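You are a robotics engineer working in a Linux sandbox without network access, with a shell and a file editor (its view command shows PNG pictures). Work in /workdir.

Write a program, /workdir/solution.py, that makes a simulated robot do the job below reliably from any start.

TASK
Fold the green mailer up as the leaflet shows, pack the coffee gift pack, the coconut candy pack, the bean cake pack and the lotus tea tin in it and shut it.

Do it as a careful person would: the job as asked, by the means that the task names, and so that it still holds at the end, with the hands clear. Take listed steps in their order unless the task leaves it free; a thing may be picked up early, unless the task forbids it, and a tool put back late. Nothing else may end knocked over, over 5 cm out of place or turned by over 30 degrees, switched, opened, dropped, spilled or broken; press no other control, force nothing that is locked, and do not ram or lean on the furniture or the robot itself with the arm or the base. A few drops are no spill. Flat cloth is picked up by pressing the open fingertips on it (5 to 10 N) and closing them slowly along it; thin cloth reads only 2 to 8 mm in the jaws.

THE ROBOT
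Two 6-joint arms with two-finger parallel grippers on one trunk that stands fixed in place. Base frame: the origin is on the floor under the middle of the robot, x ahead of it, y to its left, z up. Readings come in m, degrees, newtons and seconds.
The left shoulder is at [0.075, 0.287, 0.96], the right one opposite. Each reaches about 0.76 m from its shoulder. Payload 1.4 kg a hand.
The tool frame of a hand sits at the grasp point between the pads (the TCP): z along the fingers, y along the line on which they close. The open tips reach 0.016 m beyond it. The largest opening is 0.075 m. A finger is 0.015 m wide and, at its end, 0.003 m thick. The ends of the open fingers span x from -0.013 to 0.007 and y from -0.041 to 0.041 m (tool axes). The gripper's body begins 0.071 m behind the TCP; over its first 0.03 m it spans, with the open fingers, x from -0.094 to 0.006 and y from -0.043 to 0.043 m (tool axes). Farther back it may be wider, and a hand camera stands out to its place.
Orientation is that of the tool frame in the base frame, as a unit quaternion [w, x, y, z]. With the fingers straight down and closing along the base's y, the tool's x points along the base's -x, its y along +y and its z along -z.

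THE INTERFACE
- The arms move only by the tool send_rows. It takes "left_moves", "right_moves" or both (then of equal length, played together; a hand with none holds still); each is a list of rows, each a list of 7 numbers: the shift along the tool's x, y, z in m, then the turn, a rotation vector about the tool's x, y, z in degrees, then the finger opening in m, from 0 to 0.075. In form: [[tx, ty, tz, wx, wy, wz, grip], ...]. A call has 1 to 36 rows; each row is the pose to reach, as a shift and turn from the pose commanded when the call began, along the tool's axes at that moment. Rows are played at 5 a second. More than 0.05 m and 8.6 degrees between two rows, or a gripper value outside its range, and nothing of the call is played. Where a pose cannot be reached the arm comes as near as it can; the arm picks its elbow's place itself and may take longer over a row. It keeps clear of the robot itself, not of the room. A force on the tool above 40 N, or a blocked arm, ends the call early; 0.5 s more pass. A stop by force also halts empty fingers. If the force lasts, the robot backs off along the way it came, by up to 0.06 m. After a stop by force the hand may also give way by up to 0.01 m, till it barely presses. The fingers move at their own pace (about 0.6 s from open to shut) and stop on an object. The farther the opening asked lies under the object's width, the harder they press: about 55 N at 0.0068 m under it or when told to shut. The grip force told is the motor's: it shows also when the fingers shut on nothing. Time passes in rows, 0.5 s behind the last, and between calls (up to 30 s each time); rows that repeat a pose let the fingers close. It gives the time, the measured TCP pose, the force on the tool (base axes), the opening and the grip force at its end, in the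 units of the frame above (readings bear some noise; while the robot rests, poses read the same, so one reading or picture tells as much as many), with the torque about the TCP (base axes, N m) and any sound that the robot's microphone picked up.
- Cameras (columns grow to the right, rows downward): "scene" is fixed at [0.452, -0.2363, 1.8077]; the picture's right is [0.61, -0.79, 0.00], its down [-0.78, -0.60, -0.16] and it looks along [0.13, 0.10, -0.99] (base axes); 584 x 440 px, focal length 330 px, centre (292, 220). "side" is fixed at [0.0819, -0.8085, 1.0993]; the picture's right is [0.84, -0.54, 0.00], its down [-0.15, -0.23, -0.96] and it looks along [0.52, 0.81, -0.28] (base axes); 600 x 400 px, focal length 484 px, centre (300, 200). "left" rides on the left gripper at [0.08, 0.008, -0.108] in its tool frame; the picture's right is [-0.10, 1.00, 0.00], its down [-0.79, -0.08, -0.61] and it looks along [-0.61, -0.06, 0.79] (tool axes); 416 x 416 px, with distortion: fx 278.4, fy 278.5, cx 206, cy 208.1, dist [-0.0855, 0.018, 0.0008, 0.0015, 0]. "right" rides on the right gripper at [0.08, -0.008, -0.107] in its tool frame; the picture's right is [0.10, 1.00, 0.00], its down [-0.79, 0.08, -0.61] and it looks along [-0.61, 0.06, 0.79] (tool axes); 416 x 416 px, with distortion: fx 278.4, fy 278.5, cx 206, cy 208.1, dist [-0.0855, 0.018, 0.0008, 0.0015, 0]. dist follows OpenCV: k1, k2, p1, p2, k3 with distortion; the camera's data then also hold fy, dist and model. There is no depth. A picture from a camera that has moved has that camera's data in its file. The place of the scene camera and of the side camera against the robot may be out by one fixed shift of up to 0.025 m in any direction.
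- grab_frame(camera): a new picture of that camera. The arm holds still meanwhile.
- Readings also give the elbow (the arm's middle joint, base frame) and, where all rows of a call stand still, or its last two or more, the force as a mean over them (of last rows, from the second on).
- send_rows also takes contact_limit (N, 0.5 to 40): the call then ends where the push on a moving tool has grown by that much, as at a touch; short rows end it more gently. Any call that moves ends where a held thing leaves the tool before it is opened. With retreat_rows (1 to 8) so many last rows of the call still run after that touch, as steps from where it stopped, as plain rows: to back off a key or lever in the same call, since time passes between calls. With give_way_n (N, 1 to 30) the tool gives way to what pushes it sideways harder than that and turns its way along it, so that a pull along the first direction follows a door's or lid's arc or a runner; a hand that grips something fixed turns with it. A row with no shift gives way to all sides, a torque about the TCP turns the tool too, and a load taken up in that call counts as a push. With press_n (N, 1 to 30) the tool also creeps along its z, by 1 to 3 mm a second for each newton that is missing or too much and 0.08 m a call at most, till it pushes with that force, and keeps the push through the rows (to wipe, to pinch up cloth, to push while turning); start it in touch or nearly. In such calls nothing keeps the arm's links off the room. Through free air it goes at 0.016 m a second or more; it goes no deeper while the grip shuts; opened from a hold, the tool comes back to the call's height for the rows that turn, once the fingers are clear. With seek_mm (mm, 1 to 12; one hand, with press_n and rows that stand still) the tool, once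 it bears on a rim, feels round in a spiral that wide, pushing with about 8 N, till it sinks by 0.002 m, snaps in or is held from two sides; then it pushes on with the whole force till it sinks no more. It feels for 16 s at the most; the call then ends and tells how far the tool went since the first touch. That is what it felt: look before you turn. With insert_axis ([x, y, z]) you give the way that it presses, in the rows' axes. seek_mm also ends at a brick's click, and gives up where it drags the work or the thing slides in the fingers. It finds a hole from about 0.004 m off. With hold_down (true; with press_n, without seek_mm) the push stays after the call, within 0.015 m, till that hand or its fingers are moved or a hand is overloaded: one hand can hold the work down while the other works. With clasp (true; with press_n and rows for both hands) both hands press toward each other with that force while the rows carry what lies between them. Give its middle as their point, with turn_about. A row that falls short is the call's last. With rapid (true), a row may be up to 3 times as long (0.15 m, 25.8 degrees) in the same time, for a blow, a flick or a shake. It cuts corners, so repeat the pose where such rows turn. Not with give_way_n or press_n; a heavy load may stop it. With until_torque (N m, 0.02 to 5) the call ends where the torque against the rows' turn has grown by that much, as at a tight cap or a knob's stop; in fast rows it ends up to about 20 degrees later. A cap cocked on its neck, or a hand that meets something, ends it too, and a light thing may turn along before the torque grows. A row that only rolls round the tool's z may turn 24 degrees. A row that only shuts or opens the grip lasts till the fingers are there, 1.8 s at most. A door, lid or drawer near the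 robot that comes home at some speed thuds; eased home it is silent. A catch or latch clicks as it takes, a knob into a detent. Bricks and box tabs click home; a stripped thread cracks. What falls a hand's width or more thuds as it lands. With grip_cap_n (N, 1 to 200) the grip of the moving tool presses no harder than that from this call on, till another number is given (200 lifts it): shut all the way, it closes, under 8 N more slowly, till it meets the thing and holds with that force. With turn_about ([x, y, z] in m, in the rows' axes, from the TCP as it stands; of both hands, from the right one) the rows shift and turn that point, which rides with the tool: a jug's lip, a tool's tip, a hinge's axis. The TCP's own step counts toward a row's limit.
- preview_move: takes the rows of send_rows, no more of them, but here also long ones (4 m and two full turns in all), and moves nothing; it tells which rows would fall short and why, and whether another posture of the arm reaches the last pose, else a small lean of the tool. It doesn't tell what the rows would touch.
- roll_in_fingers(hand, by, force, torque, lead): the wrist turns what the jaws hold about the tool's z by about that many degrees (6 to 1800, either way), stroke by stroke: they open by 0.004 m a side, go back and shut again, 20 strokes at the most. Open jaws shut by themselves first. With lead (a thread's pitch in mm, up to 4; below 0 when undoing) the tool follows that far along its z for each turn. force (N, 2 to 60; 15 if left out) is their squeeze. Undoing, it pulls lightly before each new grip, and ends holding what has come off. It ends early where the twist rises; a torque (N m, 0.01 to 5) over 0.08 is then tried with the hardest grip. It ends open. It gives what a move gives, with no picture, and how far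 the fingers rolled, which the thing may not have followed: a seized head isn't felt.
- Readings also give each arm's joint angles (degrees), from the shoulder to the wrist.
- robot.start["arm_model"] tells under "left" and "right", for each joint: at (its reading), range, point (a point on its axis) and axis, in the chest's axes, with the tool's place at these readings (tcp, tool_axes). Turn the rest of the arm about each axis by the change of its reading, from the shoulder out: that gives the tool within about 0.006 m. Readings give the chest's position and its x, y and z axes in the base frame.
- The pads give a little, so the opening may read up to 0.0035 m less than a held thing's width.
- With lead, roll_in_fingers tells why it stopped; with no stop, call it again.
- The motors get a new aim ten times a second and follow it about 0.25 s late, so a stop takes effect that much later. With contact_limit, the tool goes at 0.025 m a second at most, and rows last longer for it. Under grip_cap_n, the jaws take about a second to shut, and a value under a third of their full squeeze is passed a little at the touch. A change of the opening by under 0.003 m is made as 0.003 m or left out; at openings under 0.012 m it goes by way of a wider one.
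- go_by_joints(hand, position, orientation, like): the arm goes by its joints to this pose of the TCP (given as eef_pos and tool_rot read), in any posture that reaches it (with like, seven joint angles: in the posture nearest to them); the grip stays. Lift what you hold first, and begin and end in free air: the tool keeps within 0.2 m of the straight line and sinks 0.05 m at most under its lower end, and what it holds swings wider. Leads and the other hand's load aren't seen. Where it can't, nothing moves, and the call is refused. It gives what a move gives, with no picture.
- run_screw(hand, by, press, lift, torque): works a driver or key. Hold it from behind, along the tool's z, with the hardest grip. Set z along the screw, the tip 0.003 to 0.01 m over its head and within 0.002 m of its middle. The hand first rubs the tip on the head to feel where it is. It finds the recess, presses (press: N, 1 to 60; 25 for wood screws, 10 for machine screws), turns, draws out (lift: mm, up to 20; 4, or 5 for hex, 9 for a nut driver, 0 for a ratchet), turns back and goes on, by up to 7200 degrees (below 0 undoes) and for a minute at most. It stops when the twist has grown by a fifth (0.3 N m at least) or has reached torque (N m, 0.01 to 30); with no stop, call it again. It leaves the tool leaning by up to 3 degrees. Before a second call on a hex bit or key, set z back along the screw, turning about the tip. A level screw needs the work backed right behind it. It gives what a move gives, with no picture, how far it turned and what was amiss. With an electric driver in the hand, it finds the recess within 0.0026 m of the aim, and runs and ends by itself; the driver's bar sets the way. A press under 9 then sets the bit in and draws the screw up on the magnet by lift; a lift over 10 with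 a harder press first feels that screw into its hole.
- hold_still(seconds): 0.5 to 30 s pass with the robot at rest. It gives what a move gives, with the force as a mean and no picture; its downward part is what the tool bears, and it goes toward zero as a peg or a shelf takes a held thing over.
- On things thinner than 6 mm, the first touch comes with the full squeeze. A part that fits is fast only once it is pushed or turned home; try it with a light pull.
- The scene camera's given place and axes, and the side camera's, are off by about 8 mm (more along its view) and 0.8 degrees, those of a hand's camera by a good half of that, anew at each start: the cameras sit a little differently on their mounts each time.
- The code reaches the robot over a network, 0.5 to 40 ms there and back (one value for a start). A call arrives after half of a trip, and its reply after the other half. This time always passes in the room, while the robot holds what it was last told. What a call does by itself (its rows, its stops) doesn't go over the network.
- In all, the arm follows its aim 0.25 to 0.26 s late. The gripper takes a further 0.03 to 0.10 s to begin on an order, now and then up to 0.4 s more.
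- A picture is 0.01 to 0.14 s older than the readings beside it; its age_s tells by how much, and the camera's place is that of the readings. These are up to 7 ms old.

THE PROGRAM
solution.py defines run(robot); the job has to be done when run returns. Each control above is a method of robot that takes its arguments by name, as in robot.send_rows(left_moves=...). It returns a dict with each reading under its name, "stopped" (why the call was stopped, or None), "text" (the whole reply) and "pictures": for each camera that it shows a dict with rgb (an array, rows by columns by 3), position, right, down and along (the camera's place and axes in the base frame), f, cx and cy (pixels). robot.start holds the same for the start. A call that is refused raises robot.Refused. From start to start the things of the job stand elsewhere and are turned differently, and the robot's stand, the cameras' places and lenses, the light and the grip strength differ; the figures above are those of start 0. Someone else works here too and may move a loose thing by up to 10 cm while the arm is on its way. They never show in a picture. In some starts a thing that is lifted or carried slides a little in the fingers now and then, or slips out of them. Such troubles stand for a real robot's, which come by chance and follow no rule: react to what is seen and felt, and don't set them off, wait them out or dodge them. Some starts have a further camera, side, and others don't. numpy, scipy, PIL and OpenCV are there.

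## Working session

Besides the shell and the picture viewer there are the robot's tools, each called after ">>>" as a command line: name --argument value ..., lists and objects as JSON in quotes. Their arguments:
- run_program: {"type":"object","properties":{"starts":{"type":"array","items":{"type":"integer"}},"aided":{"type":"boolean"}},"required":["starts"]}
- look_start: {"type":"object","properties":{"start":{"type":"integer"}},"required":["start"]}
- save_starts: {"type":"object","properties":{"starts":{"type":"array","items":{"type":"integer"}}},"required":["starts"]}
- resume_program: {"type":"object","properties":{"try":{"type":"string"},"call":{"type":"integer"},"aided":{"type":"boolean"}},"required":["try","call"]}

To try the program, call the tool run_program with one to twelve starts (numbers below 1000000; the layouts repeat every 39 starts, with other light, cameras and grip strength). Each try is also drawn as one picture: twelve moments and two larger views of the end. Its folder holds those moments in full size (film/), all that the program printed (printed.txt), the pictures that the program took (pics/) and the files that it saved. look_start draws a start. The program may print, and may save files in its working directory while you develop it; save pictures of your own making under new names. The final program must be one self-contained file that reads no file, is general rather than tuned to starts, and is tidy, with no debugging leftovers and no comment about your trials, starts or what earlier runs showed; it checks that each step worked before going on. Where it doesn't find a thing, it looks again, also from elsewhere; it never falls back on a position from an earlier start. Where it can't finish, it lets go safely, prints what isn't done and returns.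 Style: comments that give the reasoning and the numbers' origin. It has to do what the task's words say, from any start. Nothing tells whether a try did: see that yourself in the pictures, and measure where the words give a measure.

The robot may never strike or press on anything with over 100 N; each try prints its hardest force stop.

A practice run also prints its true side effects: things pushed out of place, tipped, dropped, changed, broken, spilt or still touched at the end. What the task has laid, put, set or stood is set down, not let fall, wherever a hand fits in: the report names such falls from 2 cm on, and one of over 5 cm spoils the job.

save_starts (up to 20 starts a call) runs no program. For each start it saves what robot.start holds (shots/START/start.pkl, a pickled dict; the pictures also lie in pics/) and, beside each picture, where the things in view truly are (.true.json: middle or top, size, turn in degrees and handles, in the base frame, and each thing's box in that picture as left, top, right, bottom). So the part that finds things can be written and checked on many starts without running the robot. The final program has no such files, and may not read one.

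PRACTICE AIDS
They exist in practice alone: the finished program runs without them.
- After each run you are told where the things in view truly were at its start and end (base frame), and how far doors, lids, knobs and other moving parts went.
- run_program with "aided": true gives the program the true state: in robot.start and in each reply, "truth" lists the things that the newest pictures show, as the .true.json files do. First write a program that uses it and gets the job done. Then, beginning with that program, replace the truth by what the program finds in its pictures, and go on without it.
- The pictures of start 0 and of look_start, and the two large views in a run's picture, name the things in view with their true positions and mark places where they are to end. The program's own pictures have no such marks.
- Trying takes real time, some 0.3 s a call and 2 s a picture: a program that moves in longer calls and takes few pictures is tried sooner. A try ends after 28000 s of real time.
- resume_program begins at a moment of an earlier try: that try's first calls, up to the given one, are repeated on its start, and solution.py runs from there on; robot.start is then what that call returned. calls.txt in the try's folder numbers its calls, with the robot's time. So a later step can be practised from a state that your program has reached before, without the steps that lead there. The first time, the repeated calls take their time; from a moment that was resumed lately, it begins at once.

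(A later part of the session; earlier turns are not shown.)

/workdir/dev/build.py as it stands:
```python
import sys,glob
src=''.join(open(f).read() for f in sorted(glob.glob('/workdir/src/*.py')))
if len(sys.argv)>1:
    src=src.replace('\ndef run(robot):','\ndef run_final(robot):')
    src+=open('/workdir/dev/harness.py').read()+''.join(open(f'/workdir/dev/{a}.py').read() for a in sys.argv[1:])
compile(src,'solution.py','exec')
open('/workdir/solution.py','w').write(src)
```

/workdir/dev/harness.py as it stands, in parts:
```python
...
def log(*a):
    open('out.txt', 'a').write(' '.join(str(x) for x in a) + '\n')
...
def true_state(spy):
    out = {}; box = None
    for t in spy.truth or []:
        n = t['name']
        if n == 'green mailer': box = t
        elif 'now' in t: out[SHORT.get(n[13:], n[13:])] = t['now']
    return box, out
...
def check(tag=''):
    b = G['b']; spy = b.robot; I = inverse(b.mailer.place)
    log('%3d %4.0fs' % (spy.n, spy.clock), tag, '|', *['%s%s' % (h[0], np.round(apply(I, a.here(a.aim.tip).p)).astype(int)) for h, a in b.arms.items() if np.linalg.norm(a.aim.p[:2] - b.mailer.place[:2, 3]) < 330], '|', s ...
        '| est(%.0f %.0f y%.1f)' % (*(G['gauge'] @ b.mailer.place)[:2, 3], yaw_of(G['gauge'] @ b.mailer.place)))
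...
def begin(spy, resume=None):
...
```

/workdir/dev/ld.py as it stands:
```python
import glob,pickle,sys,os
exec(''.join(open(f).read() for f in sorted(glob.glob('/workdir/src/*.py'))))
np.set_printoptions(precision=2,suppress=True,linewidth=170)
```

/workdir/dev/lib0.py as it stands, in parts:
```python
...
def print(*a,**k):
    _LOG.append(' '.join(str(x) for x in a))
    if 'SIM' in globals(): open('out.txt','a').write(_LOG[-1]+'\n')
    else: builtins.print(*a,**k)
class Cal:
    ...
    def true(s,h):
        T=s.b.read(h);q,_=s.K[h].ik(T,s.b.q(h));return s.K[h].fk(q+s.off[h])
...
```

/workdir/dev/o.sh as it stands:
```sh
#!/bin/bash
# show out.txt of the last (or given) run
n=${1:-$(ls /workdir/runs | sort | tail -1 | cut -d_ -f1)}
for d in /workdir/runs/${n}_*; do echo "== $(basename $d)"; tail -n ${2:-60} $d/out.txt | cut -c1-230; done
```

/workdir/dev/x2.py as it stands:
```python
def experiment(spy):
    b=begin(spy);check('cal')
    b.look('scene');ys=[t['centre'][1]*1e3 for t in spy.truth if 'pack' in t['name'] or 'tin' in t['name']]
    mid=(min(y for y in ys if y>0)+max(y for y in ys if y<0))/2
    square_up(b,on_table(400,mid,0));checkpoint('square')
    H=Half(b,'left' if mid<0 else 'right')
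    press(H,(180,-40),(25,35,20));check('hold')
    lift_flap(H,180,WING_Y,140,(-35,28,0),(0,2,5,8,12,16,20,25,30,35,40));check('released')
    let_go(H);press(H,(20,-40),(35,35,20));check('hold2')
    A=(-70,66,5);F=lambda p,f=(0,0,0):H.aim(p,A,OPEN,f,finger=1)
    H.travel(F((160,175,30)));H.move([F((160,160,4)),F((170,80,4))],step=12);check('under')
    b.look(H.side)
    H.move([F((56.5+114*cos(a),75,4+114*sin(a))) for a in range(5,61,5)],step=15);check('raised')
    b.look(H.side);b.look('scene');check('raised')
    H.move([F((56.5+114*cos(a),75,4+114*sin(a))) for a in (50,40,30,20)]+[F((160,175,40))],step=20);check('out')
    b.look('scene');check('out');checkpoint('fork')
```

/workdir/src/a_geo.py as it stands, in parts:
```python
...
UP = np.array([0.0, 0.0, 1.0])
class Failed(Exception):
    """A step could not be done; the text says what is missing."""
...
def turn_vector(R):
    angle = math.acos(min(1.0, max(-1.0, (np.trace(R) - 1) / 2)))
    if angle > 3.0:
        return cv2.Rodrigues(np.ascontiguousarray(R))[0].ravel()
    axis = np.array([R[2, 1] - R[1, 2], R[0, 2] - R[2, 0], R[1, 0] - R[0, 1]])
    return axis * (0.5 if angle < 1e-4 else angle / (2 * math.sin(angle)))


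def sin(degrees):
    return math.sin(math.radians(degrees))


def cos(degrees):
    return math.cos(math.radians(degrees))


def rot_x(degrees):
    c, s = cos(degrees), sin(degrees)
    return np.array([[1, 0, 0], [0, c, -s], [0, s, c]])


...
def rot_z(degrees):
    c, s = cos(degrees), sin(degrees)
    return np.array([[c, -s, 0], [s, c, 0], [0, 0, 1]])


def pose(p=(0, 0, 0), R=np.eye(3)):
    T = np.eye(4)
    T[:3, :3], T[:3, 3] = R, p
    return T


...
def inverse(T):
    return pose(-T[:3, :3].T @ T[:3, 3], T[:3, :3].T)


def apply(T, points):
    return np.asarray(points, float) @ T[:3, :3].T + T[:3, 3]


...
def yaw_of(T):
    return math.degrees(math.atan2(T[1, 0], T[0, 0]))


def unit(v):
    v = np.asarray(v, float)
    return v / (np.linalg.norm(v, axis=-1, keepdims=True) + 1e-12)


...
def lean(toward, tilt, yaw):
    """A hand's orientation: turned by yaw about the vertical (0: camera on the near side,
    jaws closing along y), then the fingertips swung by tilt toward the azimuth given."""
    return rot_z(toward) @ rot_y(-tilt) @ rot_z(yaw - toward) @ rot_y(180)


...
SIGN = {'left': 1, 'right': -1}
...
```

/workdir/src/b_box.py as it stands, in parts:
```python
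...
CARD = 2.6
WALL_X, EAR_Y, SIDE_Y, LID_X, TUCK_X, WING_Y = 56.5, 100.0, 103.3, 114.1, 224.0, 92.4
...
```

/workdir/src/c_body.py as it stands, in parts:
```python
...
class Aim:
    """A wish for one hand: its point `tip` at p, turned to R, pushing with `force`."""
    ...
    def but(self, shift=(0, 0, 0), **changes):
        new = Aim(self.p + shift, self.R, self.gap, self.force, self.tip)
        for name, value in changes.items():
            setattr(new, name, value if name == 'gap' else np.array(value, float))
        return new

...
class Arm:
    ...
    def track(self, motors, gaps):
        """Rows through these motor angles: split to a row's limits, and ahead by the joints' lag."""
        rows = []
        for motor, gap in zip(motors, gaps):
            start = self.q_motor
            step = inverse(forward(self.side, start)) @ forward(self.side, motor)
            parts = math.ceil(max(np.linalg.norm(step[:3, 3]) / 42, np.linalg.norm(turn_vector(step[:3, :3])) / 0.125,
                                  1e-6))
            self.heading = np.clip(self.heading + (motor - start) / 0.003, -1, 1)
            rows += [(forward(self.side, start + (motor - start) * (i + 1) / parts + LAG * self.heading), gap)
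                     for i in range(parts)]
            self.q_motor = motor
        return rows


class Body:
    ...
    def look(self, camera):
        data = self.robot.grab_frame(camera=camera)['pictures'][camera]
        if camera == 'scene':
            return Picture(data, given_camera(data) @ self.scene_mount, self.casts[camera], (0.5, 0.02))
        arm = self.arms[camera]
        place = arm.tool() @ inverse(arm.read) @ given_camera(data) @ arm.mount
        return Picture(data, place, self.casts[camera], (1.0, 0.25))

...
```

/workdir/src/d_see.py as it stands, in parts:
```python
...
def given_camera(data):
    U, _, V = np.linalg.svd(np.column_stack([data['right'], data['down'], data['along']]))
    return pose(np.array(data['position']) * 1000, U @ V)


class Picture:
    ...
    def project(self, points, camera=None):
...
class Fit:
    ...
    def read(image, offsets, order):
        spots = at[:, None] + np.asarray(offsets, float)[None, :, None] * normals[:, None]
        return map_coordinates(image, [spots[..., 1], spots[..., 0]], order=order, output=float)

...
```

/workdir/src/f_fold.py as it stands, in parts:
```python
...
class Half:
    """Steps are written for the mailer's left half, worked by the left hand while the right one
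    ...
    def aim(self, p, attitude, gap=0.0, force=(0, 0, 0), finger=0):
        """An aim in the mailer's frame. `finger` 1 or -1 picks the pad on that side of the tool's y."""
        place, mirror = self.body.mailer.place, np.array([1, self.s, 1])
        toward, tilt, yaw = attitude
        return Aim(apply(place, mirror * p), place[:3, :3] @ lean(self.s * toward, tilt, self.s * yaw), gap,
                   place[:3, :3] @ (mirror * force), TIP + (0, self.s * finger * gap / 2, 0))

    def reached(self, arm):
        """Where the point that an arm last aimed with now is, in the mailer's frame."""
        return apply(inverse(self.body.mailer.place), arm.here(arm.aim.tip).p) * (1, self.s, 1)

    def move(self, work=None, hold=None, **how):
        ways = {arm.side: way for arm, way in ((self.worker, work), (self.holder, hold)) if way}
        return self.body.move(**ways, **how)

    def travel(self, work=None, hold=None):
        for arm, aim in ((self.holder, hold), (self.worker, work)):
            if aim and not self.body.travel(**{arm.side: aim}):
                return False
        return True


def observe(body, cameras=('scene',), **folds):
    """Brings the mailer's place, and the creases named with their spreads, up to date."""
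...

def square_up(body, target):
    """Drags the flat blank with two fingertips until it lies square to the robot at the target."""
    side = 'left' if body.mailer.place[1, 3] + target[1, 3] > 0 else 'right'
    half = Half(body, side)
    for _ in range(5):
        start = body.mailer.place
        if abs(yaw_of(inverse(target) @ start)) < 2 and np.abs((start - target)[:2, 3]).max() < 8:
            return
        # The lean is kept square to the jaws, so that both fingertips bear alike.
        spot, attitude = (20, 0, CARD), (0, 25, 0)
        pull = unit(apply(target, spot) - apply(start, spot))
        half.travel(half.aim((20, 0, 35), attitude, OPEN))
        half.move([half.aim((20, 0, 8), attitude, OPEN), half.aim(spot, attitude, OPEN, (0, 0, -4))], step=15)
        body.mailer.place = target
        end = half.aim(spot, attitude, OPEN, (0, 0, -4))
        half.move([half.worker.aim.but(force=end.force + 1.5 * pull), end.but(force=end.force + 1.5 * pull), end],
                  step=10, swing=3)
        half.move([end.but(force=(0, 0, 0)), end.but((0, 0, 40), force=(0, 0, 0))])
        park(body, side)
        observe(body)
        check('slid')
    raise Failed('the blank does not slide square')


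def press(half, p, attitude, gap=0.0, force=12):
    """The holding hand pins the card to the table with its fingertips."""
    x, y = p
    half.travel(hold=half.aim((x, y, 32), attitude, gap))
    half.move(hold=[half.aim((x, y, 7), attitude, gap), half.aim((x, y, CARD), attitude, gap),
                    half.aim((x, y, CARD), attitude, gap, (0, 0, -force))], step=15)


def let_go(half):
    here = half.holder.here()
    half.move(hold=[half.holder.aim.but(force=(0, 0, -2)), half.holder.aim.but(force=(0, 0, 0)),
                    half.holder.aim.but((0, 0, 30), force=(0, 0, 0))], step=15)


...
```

```bash
cd /workdir
cat > dev/g1.py <<'EOF'
exec(open('/workdir/dev/ld.py').read())
import json
rows=[];D={}
for i in range(39):
    S=pickle.load(open(f'shots/{i}/start.pkl','rb'));T={}
    for f in glob.glob(f'shots/{i}/pics/*.true.json'):
        for t in json.load(open(f))['things']: T[t['name']]=t
    d=S['pictures']['scene'];P=Picture(d,given_camera(d))
    B=T['green mailer'];D[i]={k:(v['centre'][0]*1e3,v['centre'][1]*1e3,v['yaw']) for k,v in T.items() if k in('green mailer','coffee gift pack','coconut candy pack','bean cake pack','lotus tea tin')}
    ims=[]
    for n in ('coffee gift pack','bean cake pack','coconut candy pack','lotus tea tin'):
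        if n not in T: ims.append(np.zeros((100,100,3),np.uint8));continue
        c=np.array(T[n]['centre'])*1e3;st=np.arange(-50,50)*1.6
        g=np.stack([c[0]-st[:,None]+0*st,c[1]-st[None]+0*st[:,None],np.full((100,100),738.)],-1);px=P.project(g).astype(np.float32)
        ims.append(cv2.remap(d['rgb'],px[...,0],px[...,1],cv2.INTER_CUBIC))
    rows.append(np.hstack(ims))
    print(i,*['%s(%.0f %.0f %.0f)'%(k[:4],*v) for k,v in sorted(D[i].items())])
pickle.dump(D,open('dev/layouts.pkl','wb'))
cv2.imwrite('v/m.png',np.hstack([np.vstack(rows[k*10:k*10+10]) for k in range(3)])[...,::-1])
EOF
python3 dev/g1.py
```

```text
0 bean(568 255 -110) coco(455 -394 -84) coff(447 260 -84) gree(452 -25 -86) lotu(533 -375 12)
1 bean(480 282 -80) coco(366 -375 -93) coff(371 289 -93) gree(431 -90 -93) lotu(476 -377 9)
2 bean(458 366 -106) coco(340 -325 -93) coff(334 364 -62) gree(332 23 -111) lotu(472 -328 32)
3 bean(475 266 -64) coco(361 -402 -97) coff(357 245 -86) gree(400 -66 -57) lotu(506 -427 2)
4 bean(467 365 -89) coco(337 -300 -104) coff(311 370 -67) gree(405 83 -101) lotu(439 -321 7)
5 bean(470 358 -108) coco(353 -316 -79) coff(327 364 -81) gree(439 23 -64) lotu(425 -310 7)
6 bean(433 291 -81) coco(326 -363 -97) coff(311 261 -79) gree(378 -56 -90) lotu(473 -378 17)
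7 bean(503 254 -108) coco(365 -387 -77) coff(393 234 -69) gree(450 -168 -56) lotu(489 -414 -4)
8 bean(401 235 -96) coco(260 -382 -73) coff(264 215 -91) gree(324 -31 -98) lotu(398 -409 -1)
9 bean(453 277 -89) coco(348 -378 -113) coff(335 316 -89) gree(360 17 -73) lotu(455 -338 -8)
10 bean(481 275 -93) coco(358 -335 -73) coff(368 290 -78) gree(432 -94 -74) lotu(503 -366 0)
11 bean(386 170 -97) coco(274 -424 -76) coff(260 202 -83) gree(313 -110 -98) lotu(377 -438 -4)
12 bean(555 367 -82) coco(454 -227 -120) coff(446 392 -90) gree(430 100 -78) lotu(534 -264 -8)
13 bean(482 301 -57) coco(368 -346 -67) coff(380 309 -88) gree(418 20 -73) lotu(506 -377 -9)
14 bean(390 299 -100) coco(288 -347 -82) coff(275 260 -74) gree(280 -48 -82) lotu(387 -379 -24)
15 bean(501 232 -106) coco(359 -424 -121) coff(361 232 -72) gree(412 -59 -74) lotu(510 -430 18)
16 bean(563 231 -81) coco(439 -404 -112) coff(451 262 -125) gree(448 -95 -105) lotu(549 -389 12)
17 bean(475 179 -120) coco(327 -423 -106) coff(345 175 -81) gree(363 -196 -57) lotu(443 -467 9)
18 bean(574 213 -105) coco(440 -455 -91) coff(432 173 -99) gree(461 -129 -80) lotu(534 -431 11)
19 bean(471 273 -108) coco(336 -350 -109) coff(343 313 -73) gree(372 -105 -69) lotu(448 -377 -3)
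20 bean(457 218 -69) coco(308 -478 -102) coff(314 207 -76) gree(417 -59 -118) lotu(454 -439 -6)
21 bean(504 304 -77) coco(388 -333 -100) coff(379 317 -73) gree(419 -24 -108) lotu(502 -331 -24)
22 bean(558 362 -64) coco(442 -324 -84) coff(418 337 -104) gree(431 -20 -107) lotu(566 -304 -21)
23 bean(399 312 -90) coco(271 -273 -91) coff(266 356 -69) gree(294 30 -93) lotu(406 -286 -14)
24 bean(441 267 -97) coco(330 -425 -96) coff(310 231 -118) gree(330 -82 -100) lotu(458 -377 15)
25 bean(455 288 -66) coco(315 -357 -117) coff(338 303 -105) gree(361 -42 -90) lotu(456 -330 25)
26 bean(389 298 -87) coco(259 -357 -111) coff(269 299 -86) gree(344 65 -129) lotu(395 -348 18)
27 bean(467 186 -106) coco(309 -476 -110) coff(325 198 -109) gree(349 -94 -55) lotu(440 -430 0)
28 bean(567 338 -92) coco(434 -319 -67) coff(441 362 -72) gree(460 61 -95) lotu(550 -320 23)
29 bean(388 228 -62) coco(289 -428 -102) coff(272 233 -106) gree(286 -133 -107) lotu(402 -398 8)
30 bean(401 324 -66) coco(301 -310 -105) coff(280 340 -86) gree(322 68 -74) lotu(387 -326 -6)
31 bean(405 275 -104) coco(270 -349 -111) coff(288 280 -55) gree(291 -66 -74) lotu(407 -334 9)
32 bean(570 311 -66) coco(454 -328 -75) coff(410 333 -94) gree(443 19 -66) lotu(546 -310 4)
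33 bean(513 401 -84) coco(398 -237 -97) coff(399 416 -70) gree(399 -1 -118) lotu(510 -277 0)
34 bean(456 366 -100) coco(306 -323 -132) coff(330 369 -81) gree(356 96 -112) lotu(446 -293 -19)
35 bean(447 288 -93) coco(343 -335 -86) coff(331 301 -93) gree(366 21 -103) lotu(463 -368 -4)
36 bean(559 215 -79) coco(410 -427 -94) coff(410 221 -78) gree(478 -119 -112) lotu(535 -430 -38)
37 bean(464 262 -72) coco(347 -377 -59) coff(332 286 -69) gree(353 -19 -92) lotu(426 -322 24)
38 bean(393 350 -66) coco(266 -326 -83) coff(258 315 -56) gree(387 -64 -68) lotu(400 -300 0)
```

View /workdir/v/m.png

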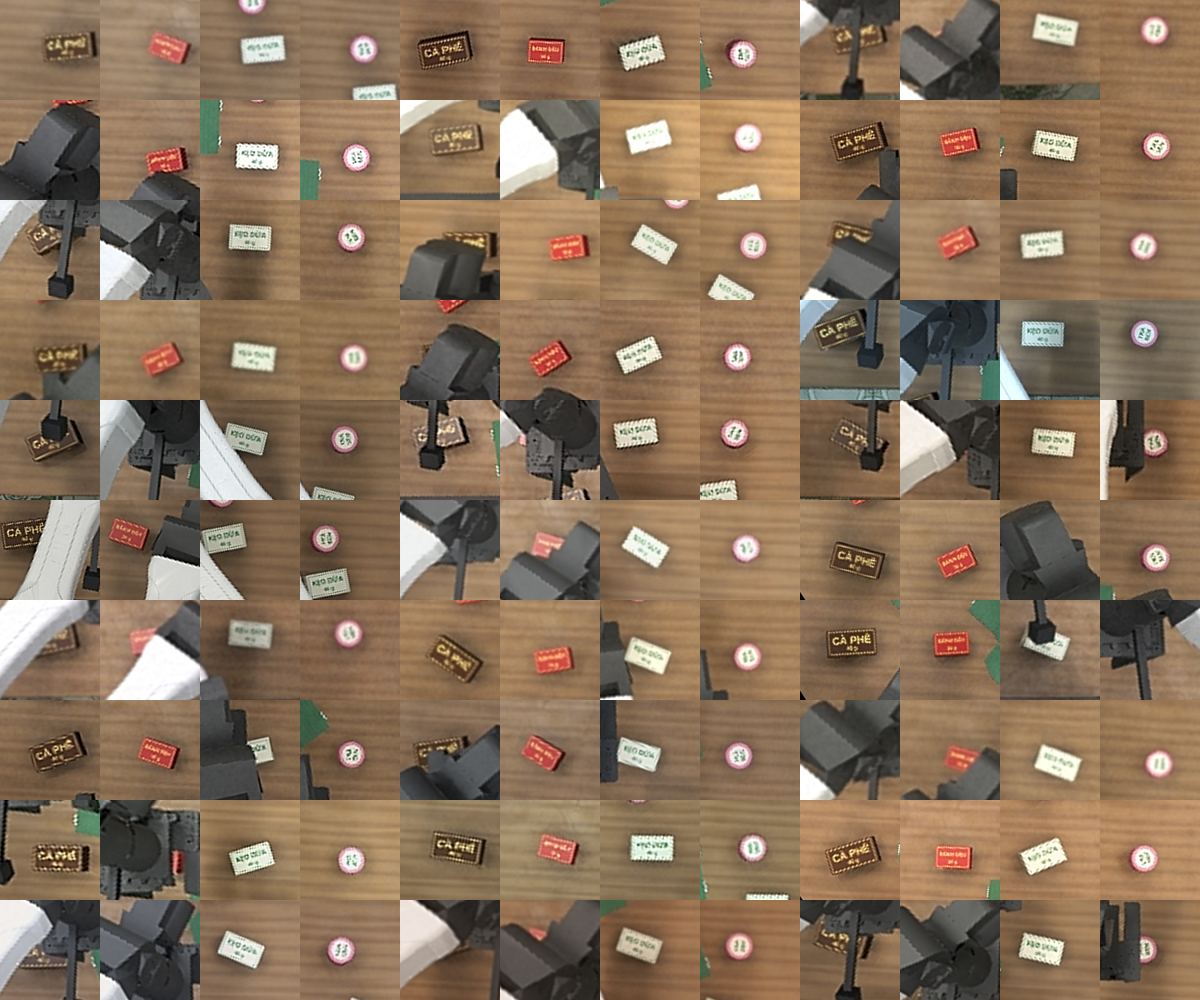

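```bash
cd /workdir; python3 - <<'EOF'
s=open('src/f_fold.py').read()
a=s.index('def square_up');b=s.index('def press')
s=s[:a]+'''def touch_down(aim, force):
    """Aims that bring a fingertip down on a spot and load it. The last millimetres go slowly,
    since a quicker landing is read as a blow."""
    return [aim.but((0, 0, z)) for z in (8, 4.5, 2, 0)] + [aim.but(force=(0, 0, -1.5)), aim.but(force=(0, 0, -force))]


def square_up(body, target):
    """Drags the flat blank with both hands until it lies square to the robot at the target."""
    for _ in range(8):
        start = body.mailer.place
        angle, shift = yaw_of(inverse(start) @ target), (target - start)[:3, 3]
        if abs(angle) < 2.5 and np.abs(shift).max() < 9:
            return
        spots = {side: np.array([np.clip(420 - start[0, 3], 0, 150), 75 * s, CARD + 1]) for side, s in SIGN.items()}
        share = min(1, 80 / max(np.linalg.norm(apply(target, p) - apply(start, p)) for p in spots.values()))
        goal = pose(start[:3, 3] + share * shift, start[:3, :3] @ rot_z(share * angle))
        above, down, drag, up = {}, {}, {}, {}
        for side, spot in spots.items():
            # Card grips the table about as well as the fingertips grip card: it follows by 70 %.
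            way = (apply(goal, spot) - apply(start, spot)) / 0.7
            first = Aim(apply(start, spot) - 0.15 * way, lean(-90 * SIGN[side], 32, 0), 0)
            last, pull = first.but(way), 2.5 * (unit(way) - UP)
            above[side], down[side] = first.but((0, 0, 25)), touch_down(first, 2.5)
            drag[side] = [first.but(force=pull), last.but(force=pull), last.but(force=-2.5 * UP)]
            up[side] = [last, last.but((0, 0, 25))]
        for side in SIGN:
            body.travel(**{side: above[side]})
        if body.move(**down) and body.move(step=12, **drag):
            body.mailer.place = goal
        body.move(**up)
        observe(body)
        check('slid')
    raise Failed('the blank does not slide square')


'''+s[b:]
a=s.index('def press');b=s.index('def let_go')
s=s[:a]+'''def press(half, p, attitude, gap=0.0, force=12):
    """The holding hand pins the card to the table with its fingertips."""
    spot = half.aim((*p, CARD + 1), attitude, gap)
    half.travel(hold=spot.but((0, 0, 28)))
    half.move(hold=touch_down(spot, force))


'''+s[b:]
open('src/f_fold.py','w').write(s)
EOF
cat >> dev/harness.py <<'EOF'
def true_mid(spy):
    L=pickle.load(open('/workdir/dev/layouts.pkl','rb'));c=[t for t in spy.start['truth'] if t['name']=='green mailer'][0]['centre']
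    l=min(L.values(),key=lambda l:np.hypot(l['green mailer'][0]-c[0]*1e3,l['green mailer'][1]-c[1]*1e3))
    return (l['coffee gift pack'][1]-40+l['coconut candy pack'][1]+33)/2
EOF
python3 - <<'EOF'
s=open('/workdir/dev/x2.py').read().split('\n')
s[2:4]=["    mid=true_mid(spy)"]
open('/workdir/dev/x2.py','w').write('\n'.join(s))
EOF
python3 dev/build.py x2; python3 dev/fake.py 17 | tail -12
```

```text
Traceback (most recent call last):
  File "<string>", line 974, in run
  File "<string>", line 1016, in experiment
  File "<string>", line 1003, in begin
  File "<string>", line 693, in park
  File "<string>", line 496, in travel
  File "<string>", line 943, in __getattr__
AttributeError: 'Fake' object has no attribute 'go_by_joints'

end: calls 1 pics 0 clock 3.5 real 0
```

>>> run_program --starts '[12,17,23]' --aided true

```text
start 12: the program ran to its end; ended at 48 s after 35 calls; force stops 0; side effects: gift box lid is still touched; picture: runs/025_start12/film.png
truly, at the start (base frame, m): green mailer middle [0.43, 0.1, 0.721], turned -78.0 degrees; coffee gift pack middle [0.446, 0.392, 0.731], turned -90.0 degrees; green mailer inside top [0.433, 0.101, 0.723], turned -78.0 degrees; coconut candy pack middle [0.454, -0.227, 0.729], turned -120.0 degrees; bean cake pack middle [0.555, 0.367, 0.729], turned -82.0 degrees; lotus tea tin middle [0.534, -0.264, 0.73], turned -8.0 degrees; green mailer left front ear middle [0.321, 0.204, 0.721], turned to -0.0 degrees (shut 90.0, open 0.0); green mailer left outer wall middle [0.401, 0.229, 0.721], turned to -0.0 degrees (shut 90.0, open 0.0); green mailer right front ear middle [0.374, -0.04, 0.721], turned to -0.0 degrees (shut 90.0, open 0.0); green mailer left wall top middle [0.394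, 0.261, 0.721], turned to 0.0 degrees (shut 90.0, open 0.0); green mailer left inner wall middle [0.387, 0.292, 0.721], turned to 0.0 degrees (shut 90.0, open 0.0); green mailer front wall middle [0.346, 0.082, 0.721], turned to 0.0 degrees (shut 90.0, open 0.0); green mailer right wall top middle [0.465, -0.061, 0.721], turned to 0.0 degrees (shut 90.0, open 0.0); green mailer right inner wall middle [0.472, -0.092, 0.721], turned to 0.0 degrees (shut 90.0, open 0.0); green mailer left back ear middle [0.485, 0.24, 0.721], turned to 0.0 degrees (shut 90.0, open 0.0); green mailer right outer wall middle [0.458, -0.029, 0.721], turned to -0.0 degrees (shut 90.0, open 0.0)
truly, at the end (base frame, m): green mailer middle [0.396, 0.08, 0.722], turned -88.0 degrees; coffee gift pack middle [0.446, 0.392, 0.731], turned -90.0 degrees; green mailer inside top [0.4, 0.08, 0.723], turned -88.0 degrees; coconut candy pack middle [0.454, -0.227, 0.729], turned -120.0 degrees; bean cake pack middle [0.555, 0.367, 0.729], turned -82.0 degrees; lotus tea tin middle [0.534, -0.264, 0.73], turned -8.0 degrees; green mailer lid middle [0.565, 0.087, 0.721], turned to 0.0 degrees (shut 90.0, open 0.0); green mailer right lid wing middle [0.57, -0.027, 0.721], turned to 0.0 degrees (shut 90.0, open 0.0); green mailer left lid wing middle [0.562, 0.2, 0.721], turned to 0.1 degrees (shut 90.0, open 0.0); green mailer tuck flap middle [0.645, 0.09, 0.721], turned to 0.1 degrees (shut 90.0, open 0.0); green mailer back wall middle [0.481, 0.083, 0.721], turned to -0.0 degrees (shut 90.0, open 0.0); green mailer right back ear middle [0.485, -0.041, 0.722], turned to 0.2 degrees (shut 90.0, open 0.0); green mailer left back ear middle [0.475, 0.208, 0.722], turned to 0.1 degrees (shut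 90.0, open 0.0); green mailer right outer wall middle [0.401, -0.052, 0.722], turned to 0.1 degrees (shut 90.0, open 0.0); green mailer right wall top middle [0.402, -0.085, 0.722], turned to 0.0 degrees (shut 90.0, open 0.0); green mailer right inner wall middle [0.403, -0.116, 0.722], turned to 0.0 degrees (shut 90.0, open 0.0)
truly, parts that move: green mailer left front ear turns from 90 (shut) to 0 (open) degrees: -0 at the start, -0 to -0 on the way, 0 at the end; green mailer left outer wall turns from 90 (shut) to 0 (open) degrees: -0 at the start, -0 to -0 on the way, 0 at the end; green mailer right front ear turns from 90 (shut) to 0 (open) degrees: -0 at the start, -0 to -0 on the way, 0 at the end; green mailer left wall top turns from 90 (shut) to 0 (open) degrees: 0 at the start, 0 to 0 on the way, 0 at the end; green mailer left inner wall turns from 90 (shut) to 0 (open) degrees: 0 at the start, 0 to 0 on the way, 0 at the end; green mailer front wall turns from 90 (shut) to 0 (open) degrees: 0 at the start, 0 to 0.1 on the way, 0.1 at the end; green mailer right wall top turns from 90 (shut) to 0 (open) degrees: 0 at the start, 0 to 0 on the way, 0 at the end; green mailer right inner wall turns from 90 (shut) to 0 (open) degrees: 0 at the start, 0 to 0 on the way, 0 at the end

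start 17: the program ran to its end; ended at 70 s after 53 calls; force stops 0; side effects: gift box lid is still touched; picture: runs/025_start17/film.png
truly, at the start (base frame, m): green mailer middle [0.363, -0.196, 0.721], turned -57.0 degrees; coffee gift pack middle [0.345, 0.175, 0.731], turned -81.0 degrees; green mailer inside top [0.366, -0.194, 0.723], turned -57.0 degrees; coconut candy pack middle [0.327, -0.423, 0.729], turned -106.0 degrees; bean cake pack middle [0.475, 0.179, 0.729], turned -120.0 degrees; lotus tea tin middle [0.443, -0.467, 0.73], turned 9.0 degrees; green mailer left inner wall middle [0.255, -0.032, 0.721], turned to 0.0 degrees (shut 90.0, open 0.0); green mailer left wall top middle [0.272, -0.058, 0.721], turned to 0.0 degrees (shut 90.0, open 0.0); green mailer left outer wall middle [0.29, -0.086, 0.721], turned to -0.0 degrees (shut 90.0, open 0.0); green mailer left back ear middle [0.365, -0.046, 0.721], turned to 0.0 degrees (shut 90.0, open 0.0); green mailer right front ear middle [0.361, -0.347, 0.721], turned to -0.0 degrees (shut 90.0, open 0.0); green mailer front wall middle [0.292, -0.243, 0.721], turned to 0.0 degrees (shut 90.0, open 0.0); green mailer left front ear middle [0.224, -0.138, 0.721], turned to -0.0 degrees (shut 90.0, open 0.0); green mailer right outer wall middle [0.436, -0.307, 0.721], turned to -0.0 degrees (shut 90.0, open 0.0); green mailer left lid wing middle [0.443, -0.008, 0.721], turned to 0.0 degrees (shut 90.0, open 0.0); green mailer right wall top middle [0.453, -0.334, 0.721], turned to 0.0 degrees (shut 90.0, open 0.0)
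truly, at the end (base frame, m): green mailer middle [0.405, -0.136, 0.722], turned -88.0 degrees; coffee gift pack middle [0.345, 0.175, 0.731], turned -81.0 degrees; green mailer inside top [0.409, -0.135, 0.723], turned -88.0 degrees; coconut candy pack middle [0.327, -0.423, 0.729], turned -106.0 degrees; bean cake pack middle [0.475, 0.179, 0.729], turned -120.0 degrees; lotus tea tin middle [0.443, -0.467, 0.73], turned 9.0 degrees; green mailer lid middle [0.575, -0.131, 0.721], turned to 0.0 degrees (shut 90.0, open 0.0); green mailer left lid wing middle [0.573, -0.018, 0.721], turned to 0.0 degrees (shut 90.0, open 0.0); green mailer right lid wing middle [0.579, -0.244, 0.722], turned to 0.2 degrees (shut 90.0, open 0.0); green mailer tuck flap middle [0.655, -0.129, 0.721], turned to 0.0 degrees (shut 90.0, open 0.0); green mailer back wall middle [0.491, -0.133, 0.721], turned to -0.0 degrees (shut 90.0, open 0.0); green mailer left back ear middle [0.486, -0.008, 0.722], turned to 0.2 degrees (shut 90.0, open 0.0); green mailer right back ear middle [0.493, -0.258, 0.722], turned to 0.2 degrees (shut 90.0, open 0.0); green mailer left outer wall middle [0.402, -0.003, 0.722], turned to 0.0 degrees (shut 90.0, open 0.0); green mailer left wall top middle [0.401, 0.029, 0.722], turned to 0.0 degrees (shut 90.0, open 0.0); green mailer left inner wall middle [0.4, 0.061, 0.722], turned to 0.0 degrees (shut 90.0, open 0.0)
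truly, parts that move: green mailer left inner wall turns from 90 (shut) to 0 (open) degrees: 0 at the start, 0 to 0 on the way, 0 at the end; green mailer left wall top turns from 90 (shut) to 0 (open) degrees: 0 at the start, 0 to 0 on the way, 0 at the end; green mailer left outer wall turns from 90 (shut) to 0 (open) degrees: -0 at the start, -0 to 0.1 on the way, 0 at the end; green mailer left back ear turns from 90 (shut) to 0 (open) degrees: 0 at the start, 0 to 0.2 on the way, 0.2 at the end; green mailer right front ear turns from 90 (shut) to 0 (open) degrees: -0 at the start, -0 to -0 on the way, 0 at the end; green mailer front wall turns from 90 (shut) to 0 (open) degrees: 0 at the start, 0 to 0.1 on the way, 0.1 at the end; green mailer left front ear turns from 90 (shut) to 0 (open) degrees: -0 at the start, -0 to -0 on the way, 0 at the end; green mailer right outer wall turns from 90 (shut) to 0 (open) degrees: -0 at the start, -0 to 0.1 on the way, 0 at the end

start 23: the program ran to its end; ended at 50 s after 35 calls; force stops 0; side effects: gift box lid is still touched; picture: runs/025_start23/film.png
truly, at the start (base frame, m): green mailer middle [0.294, 0.03, 0.721], turned -93.0 degrees; coffee gift pack middle [0.266, 0.356, 0.731], turned -69.0 degrees; green mailer inside top [0.298, 0.03, 0.723], turned -93.0 degrees; coconut candy pack middle [0.271, -0.273, 0.729], turned -91.0 degrees; bean cake pack middle [0.399, 0.312, 0.729], turned -90.0 degrees; lotus tea tin middle [0.406, -0.286, 0.73], turned -14.0 degrees; green mailer left back ear middle [0.386, 0.15, 0.721], turned to 0.0 degrees (shut 90.0, open 0.0); green mailer left outer wall middle [0.302, 0.162, 0.721], turned to -0.0 degrees (shut 90.0, open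 0.0); green mailer left wall top middle [0.304, 0.195, 0.721], turned to 0.0 degrees (shut 90.0, open 0.0); green mailer left inner wall middle [0.306, 0.227, 0.721], turned to 0.0 degrees (shut 90.0, open 0.0); green mailer left lid wing middle [0.471, 0.133, 0.721], turned to 0.0 degrees (shut 90.0, open 0.0); green mailer right wall top middle [0.285, -0.134, 0.721], turned to 0.0 degrees (shut 90.0, open 0.0); green mailer right outer wall middle [0.287, -0.102, 0.721], turned to -0.0 degrees (shut 90.0, open 0.0); green mailer right inner wall middle [0.283, -0.166, 0.721], turned to 0.0 degrees (shut 90.0, open 0.0); green mailer right back ear middle [0.371, -0.099, 0.721], turned to 0.0 degrees (shut 90.0, open 0.0); green mailer left front ear middle [0.218, 0.16, 0.721], turned to -0.0 degrees (shut 90.0, open 0.0)
truly, at the end (base frame, m): green mailer middle [0.405, 0.043, 0.722], turned -91.0 degrees; coffee gift pack middle [0.266, 0.356, 0.731], turned -69.0 degrees; green mailer inside top [0.409, 0.043, 0.723], turned -91.0 degrees; coconut candy pack middle [0.271, -0.273, 0.729], turned -91.0 degrees; bean cake pack middle [0.399, 0.312, 0.729], turned -90.0 degrees; lotus tea tin middle [0.406, -0.286, 0.73], turned -14.0 degrees; green mailer lid middle [0.574, 0.04, 0.721], turned to 0.0 degrees (shut 90.0, open 0.0); green mailer left lid wing middle [0.577, 0.153, 0.722], turned to 0.2 degrees (shut 90.0, open 0.0); green mailer right lid wing middle [0.573, -0.074, 0.721], turned to 0.0 degrees (shut 90.0, open 0.0); green mailer tuck flap middle [0.655, 0.038, 0.721], turned to 0.1 degrees (shut 90.0, open 0.0); green mailer back wall middle [0.491, 0.041, 0.721], turned to -0.0 degrees (shut 90.0, open 0.0); green mailer right back ear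 middle [0.487, -0.083, 0.722], turned to 0.1 degrees (shut 90.0, open 0.0); green mailer left back ear middle [0.491, 0.166, 0.722], turned to 0.1 degrees (shut 90.0, open 0.0); green mailer right outer wall middle [0.402, -0.089, 0.722], turned to 0.0 degrees (shut 90.0, open 0.0); green mailer right wall top middle [0.402, -0.122, 0.722], turned to 0.0 degrees (shut 90.0, open 0.0); green mailer left outer wall middle [0.407, 0.175, 0.722], turned to 0.0 degrees (shut 90.0, open 0.0)
truly, parts that move: green mailer left back ear turns from 90 (shut) to 0 (open) degrees: 0 at the start, 0 to 0.1 on the way, 0.1 at the end; green mailer left outer wall turns from 90 (shut) to 0 (open) degrees: -0 at the start, -0 to -0 on the way, 0 at the end; green mailer left wall top turns from 90 (shut) to 0 (open) degrees: 0 at the start, 0 to 0 on the way, 0 at the end; green mailer left inner wall turns from 90 (shut) to 0 (open) degrees: 0 at the start, 0 to 0 on the way, 0 at the end; green mailer left lid wing turns from 90 (shut) to 0 (open) degrees: 0 at the start, 0 to 0.2 on the way, 0.2 at the end; green mailer right wall top turns from 90 (shut) to 0 (open) degrees: 0 at the start, 0 to 0 on the way, 0 at the end; green mailer right outer wall turns from 90 (shut) to 0 (open) degrees: -0 at the start, -0 to 0.1 on the way, 0 at the end; green mailer right inner wall turns from 90 (shut) to 0 (open) degrees: 0 at the start, 0 to 0 on the way, 0 at the end
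```

```bash
cd /workdir; dev/o.sh
```

```text
== 025_start12
  3    4s cal | |  box(430 100 0 y12 t0) | est(430 100 y11.6)
  9   17s slid | l[ 4 67 30] r[-21 -83  29] |  box(397 84 0 y8 t0) | est(397 85 y7.3)
 15   23s slid | l[33 70 30] r[ 15 -77  30] |  box(392 80 0 y6 t0) | est(392 81 y5.0)
 21   29s slid | l[31 75 30] r[ 21 -76  29] |  box(395 79 0 y3 t0) | est(395 80 y2.7)
 27   35s slid | l[22 74 31] r[ 21 -74  32] |  box(396 80 1 y2 t0) | est(396 81 y1.3)
checkpoint square call 27
 29   39s hold | l[183  41  10] r[ 20 -74  31] |  box(396 80 1 y2 t0) | est(396 81 y1.3)
 32   44s edge z 5.6 y -1.0 | l[183  40   9] r[ 180 -139    5] |  box(396 80 1 y2 t0) | est(396 81 y1.3)
 33   46s lifted | l[183  40   9] r[ 175 -106   36] |  box(396 80 1 y2 t0) | est(396 81 y1.3)
 34   48s released | l[183  40   9] r[ 179 -155   48] |  box(396 80 1 y2 t0) | est(396 81 y1.3)
^^^^^^^^^^^^^^^^^^^^^^^^^^^^^^^^^^^^^^^^^^^^
  File "solution.py", line 841, in move
    return self.body.move(**ways, **how)
           ~~~~~~~~~~~~~~^^^^^^^^^^^^^^^
  File "solution.py", line 429, in move
    return self.follow(plans, rest, options or {})
           ~~~~~~~~~~~^^^^^^^^^^^^^^^^^^^^^^^^^^^^
  File "solution.py", line 437, in follow
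    return self.play(tracks, **options)
           ~~~~~~~~~^^^^^^^^^^^^^^^^^^^
  File "solution.py", line 403, in play
    self.note(self.robot.send_rows(**moves, **options))
              ~~~~~~~~~~~~~~~~~~~~^^^^^^^^^^^^^^^^^^^^
  File "solution.py", line 945, in call
    r = f(**kw); s.n += 1
           ~~~~~~~~~~~~^^
Refused: row 1 steps farther than a row can; nothing moved

end: calls 34 pics 4 clock 48.3 real 58
== 025_start17
  3    5s cal | r[-250 -171  230] |  box(363 -196 0 y33 t0) | est(363 -196 y34.2)
  9   18s slid | l[116  73  30] r[ 61 -69  30] |  box(384 -173 0 y23 t0) | est(383 -172 y24.1)
 15   26s slid | l[75 85 29] r[ 26 -59  30] |  box(402 -155 0 y14 t0) | est(402 -153 y15.0)
 21   33s slid | l[36 80 28] r[  8 -68  30] |  box(405 -140 1 y9 t0) | est(405 -139 y9.4)
 27   39s slid | l[26 76 29] r[  6 -72  30] |  box(407 -137 0 y6 t0) | est(406 -136 y6.6)
 33   44s slid | l[20 74 30] r[  7 -73  29] |  box(406 -136 0 y4 t0) | est(406 -135 y5.1)
 39   50s slid | l[22 75 29] r[ 10 -74  30] |  box(405 -136 0 y3 t0) | est(405 -135 y3.5)
 45   56s slid | l[19 76 28] r[ 13 -73  29] |  box(405 -136 1 y2 t0) | est(404 -134 y2.4)
checkpoint square call 45
 47   60s hold | l[19 76 28] r[182 -40   7] |  box(405 -136 1 y2 t0) | est(404 -134 y2.4)
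 50   65s edge z 3.1 y -3.6 | l[179 136   4] r[182 -40   7] |  box(405 -136 1 y2 t0) | est(404 -134 y2.4)
 51   68s lifted | l[175 105  34] r[182 -40   7] |  box(405 -136 1 y2 t0) | est(404 -134 y2.4)
 52   70s released | l[177 156  45] r[182 -40   7] |  box(405 -136 1 y2 t0) | est(404 -134 y2.4)
^^^^^^^^^^^^^^^^^^^^^^^^^^^^^^^^^^^^^^^^^^^^
  File "solution.py", line 841, in move
    return self.body.move(**ways, **how)
           ~~~~~~~~~~~~~~^^^^^^^^^^^^^^^
  File "solution.py", line 429, in move
    return self.follow(plans, rest, options or {})
           ~~~~~~~~~~~^^^^^^^^^^^^^^^^^^^^^^^^^^^^
  File "solution.py", line 437, in follow
    return self.play(tracks, **options)
           ~~~~~~~~~^^^^^^^^^^^^^^^^^^^
  File "solution.py", line 403, in play
    self.note(self.robot.send_rows(**moves, **options))
              ~~~~~~~~~~~~~~~~~~~~^^^^^^^^^^^^^^^^^^^^
  File "solution.py", line 945, in call
    r = f(**kw); s.n += 1
           ~~~~~~~~~~~~^^
Refused: row 1 steps farther than a row can; nothing moved

end: calls 52 pics 7 clock 69.8 real 85
== 025_start23
  3    4s cal | |  box(294 30 0 y-3 t0) | est(294 30 y-4.6)
  9   17s slid | l[132  78  28] r[141 -71  27] |  box(376 45 0 y-3 t0) | est(376 43 y-4.4)
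 15   25s slid | l[43 76 29] r[ 55 -74  30] |  box(406 45 0 y-2 t0) | est(406 43 y-3.5)
 21   31s slid | l[11 73 30] r[ 16 -73  29] |  box(405 43 1 y-2 t0) | est(405 41 y-2.8)
 27   36s slid | l[13 74 30] r[ 16 -74  30] |  box(405 43 1 y-1 t0) | est(405 41 y-2.4)
checkpoint square call 27
 29   41s hold | l[183  41  11] r[ 16 -74  30] |  box(405 43 1 y-1 t0) | est(405 41 y-2.4)
 32   46s edge z 4.2 y -1.5 | l[183  40  11] r[ 179 -138    5] |  box(405 43 1 y-1 t0) | est(405 41 y-2.4)
 33   48s lifted | l[183  40  11] r[ 178 -111   36] |  box(405 43 1 y-1 t0) | est(405 41 y-2.4)
 34   50s released | l[183  40  11] r[ 179 -156   49] |  box(405 43 1 y-1 t0) | est(405 41 y-2.4)
^^^^^^^^^^^^^^^^^^^^^^^^^^^^^^^^^^^^^^^^^^^^
  File "solution.py", line 841, in move
    return self.body.move(**ways, **how)
           ~~~~~~~~~~~~~~^^^^^^^^^^^^^^^
  File "solution.py", line 429, in move
    return self.follow(plans, rest, options or {})
           ~~~~~~~~~~~^^^^^^^^^^^^^^^^^^^^^^^^^^^^
  File "solution.py", line 437, in follow
    return self.play(tracks, **options)
           ~~~~~~~~~^^^^^^^^^^^^^^^^^^^
  File "solution.py", line 403, in play
    self.note(self.robot.send_rows(**moves, **options))
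              ~~~~~~~~~~~~~~~~~~~~^^^^^^^^^^^^^^^^^^^^
  File "solution.py", line 945, in call
    r = f(**kw); s.n += 1
           ~~~~~~~~~~~~^^
Refused: row 1 steps farther than a row can; nothing moved

end: calls 34 pics 4 clock 50.2 real 60
```

```bash
cd /workdir; cat dev/e9.py dev/e8.py | cut -c1-220; grep -n "def edge_lift" -A32 dev/lib0.py | cut -c1-200
```

```text
SIM=1
def run2(robot):
    import os
    print(os.getcwd(),os.path.exists('/workdir/runs'),list(robot.start))
    x=Ex(robot,pose([0.378,-0.0563,0.72]),OFF6);b=x.b;P=x.P;b.grip={'left':0,'right':0.07}
    tip=np.array([0,-0.035,0.016]);Q=lambda p,F=(0,0,0):P('right',p,RR,F,tip)
    tp=lambda: x.tip('right',tip).round(1);rep=lambda t:rp(x,'right',t,tip)
    X=-82;RR=lean(90,12,0)
    b.go(right=[Q((X,-162,30)),Q((X,-160,7))],v=0.02)
    for a in (70,90,110,130,145,160):
        if a>120: RR=lean(90,30,0)
        pts=[Q((X,-150,7)),Q((X,-128,9))]
        for t in range(45,a+1,15): 
            c,s=np.cos(np.radians(t)),np.sin(np.radians(t));pts+=[Q((X,-100-33*c-2*s,2+33*s-2*c))]
        c,s=np.cos(np.radians(a)),np.sin(np.radians(a));pts+=[Q((X,-100-33*c-2*s,2+33*s-2*c),(0,1*s,1*c))]
        b.go(right=pts,v=0.015,hold=2);rep(('push',a))
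        b.go(right=pts[-2:1:-2]+[Q((X,-150,20))],v=0.025,hold=1);rep('  back')
        if a in(90,160):
            b.last=robot.hold_still(seconds=8);rep('  8s')
    b.pic('side');b.pic('right')
    b.save()
SIM=1
def run2(robot):
    x=Ex(robot,pose([0.378,-0.0563,0.72]),OFF6);b=x.b;P=x.P
    RL=lean(-80,30,-20)
    tip=np.array([0,-0.035,0.016]);Q=lambda p,F=(0,0,0):P('right',p,RR,F,tip)
    L=lambda F:P('left',(-75,40,3),RL,F)
    tp=lambda: x.tip('right',tip).round(1);rep=lambda t:rp(x,'right',t,tip)
    X=-80;RR=lean(90,12,0)
    jgo(b,x.K,right=(Q((X,-163,40)),0.07));jgo(b,x.K,left=(P('left',(-75,40,30),RL),0))
    b.go(left=[P('left',(-75,40,4),RL)]);b.go(left=[L((0,0,-12))])
    b.pic('side')
    for N in(3,5):
        b.go(right=[Q((X,-163,30)),Q((X,-163,9)),Q((X,-163,1),(0,0,-1))],hold=1,v=0.015)
        rep(('trial',N));z0=tp()[2]
        b.go(right=[Q((X,-161,z0),(0,0,-1.5)),Q((X,-152,z0),(0,2,-1.5)),Q((X,-151,z0),(0,4,-1.5))],v=0.006,hold=1);rep('edge');y0=tp()[1]
        def arc(a,f,r=50.8):
            c,s=np.cos(np.radians(a)),np.sin(np.radians(a))
            return Q((X,y0+r-r*c,z0+r*s),(0,f*c+1*s,1*c-f*s))
        for aa in ((0,2,5,8),(12,16,20),(25,30,35),(40,45,50)):
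            b.go(right=[arc(a,N) for a in aa],v=0.01);rep(aa)
            if ang(b,'right front ear')<aa[-1]*0.3: break
        else: break
        p=tp();b.go(right=[Q(p+[0,0,15]),Q((X,-163,40))]);rep('failed')
    else: return
    b.pic('right')
    p=tp();b.go(right=[Q(p),Q(p+[0,-12,5]),Q((X,-163,45)),Q((X,-163,10))],v=0.012);rep('released')
    b.last=robot.hold_still(seconds=3);rep('  3s')
    back=lambda: b.go(right=[Q((X,-155,z))],v=0.02,hold=1)
    z=10
    for a in (60,90,105,120,135):
        z1=36 if a<130 else 30
        yy=-100-1.3-(z1-4)/np.tan(np.radians(a))
        b.go(right=[Q((X,-155,z)),Q((X,-138,z)),Q((X,yy,z1),(0,0.7,0))],v=0.012,hold=2);rep(('push',a))
        z=30;back();rep('  back')
        if a in(90,120):
            b.last=robot.hold_still(seconds=4);rep('  4s')
    b.pic('side');b.pic('right')
    b.save()
```

```bash
cd /workdir; python3 - <<'EOF'
s=open('src/c_body.py').read()
s=s.replace("/ 42, np.linalg.norm(turn_vector(step[:3, :3])) / 0.125,","/ 38, np.linalg.norm(turn_vector(step[:3, :3])) / 0.11,")
open('src/c_body.py','w').write(s)
s=open('src/f_fold.py').read()
s=s.replace('''            way = (apply(goal, spot) - apply(start, spot)) / 0.7
''','''            way = apply(goal, spot) - apply(start, spot)
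            way = way / 0.7 + 4 * unit(way)
''')
open('src/f_fold.py','w').write(s)
EOF
cat > dev/x3.py <<'EOF'
def experiment(spy):
    b=begin(spy,'/workdir/runs/025_start12/state_square.pkl')
    H=Half(b,'right');W=H.worker
    b.look('scene')
    press(H,(180,-40),(25,35,20),force=8);check('hold')
    ang=lambda:true_state(spy)[1].get('right wing')
    for (x,y),az,A,N in [((180,140),-90,(-35,28,0),3),((150,133.2),-56,(-56,28,34),3),((150,133.2),-56,(-40,24,34),3),((150,133.2),-56,(-56,28,34),5)]:
        n=np.array([cos(az),sin(az),0]);e=np.array([x,y,0.]);r=y-WING_Y
        P=lambda p,f=(0,0,0):H.aim(p,A,60,f,finger=1)
        H.travel(P(e-8*n+30*UP));H.move([P(e-8*n+z*UP) for z in(8,5,3,1)]+[P(e-8*n+UP,-UP)],rest=1)
        low=H.reached(W)[2];log(A,N,'low',H.reached(W))
        H.move([P(e-7*n+low*UP,-1.5*UP),P(e+low*UP,2*n-1.5*UP),P(e+n+low*UP,4*n-1.5*UP)],step=1.3,rest=1)
        c=H.reached(W);log('  edge',c-e,'pen %.1f'%((c-e)@n));b.look('right')
        c[2]=low;c=e+((c-e)@n)*n+low*UP
        def arc(a): return P(c+(0,r*cos(a)-r,r*sin(a)),rot_x(a)@(N*n+UP))
        for aa in((0,2,5,8),(11,14)):
            H.move([arc(a) for a in aa],step=2);log('  ',aa,ang(),H.reached(W)-e)
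        p=H.reached(W);H.move([P(p),P(p-12*n+5*UP),P(p-12*n+20*UP)],step=10);check('back')
EOF
python3 dev/build.py x3
```

```text
(no output)
```

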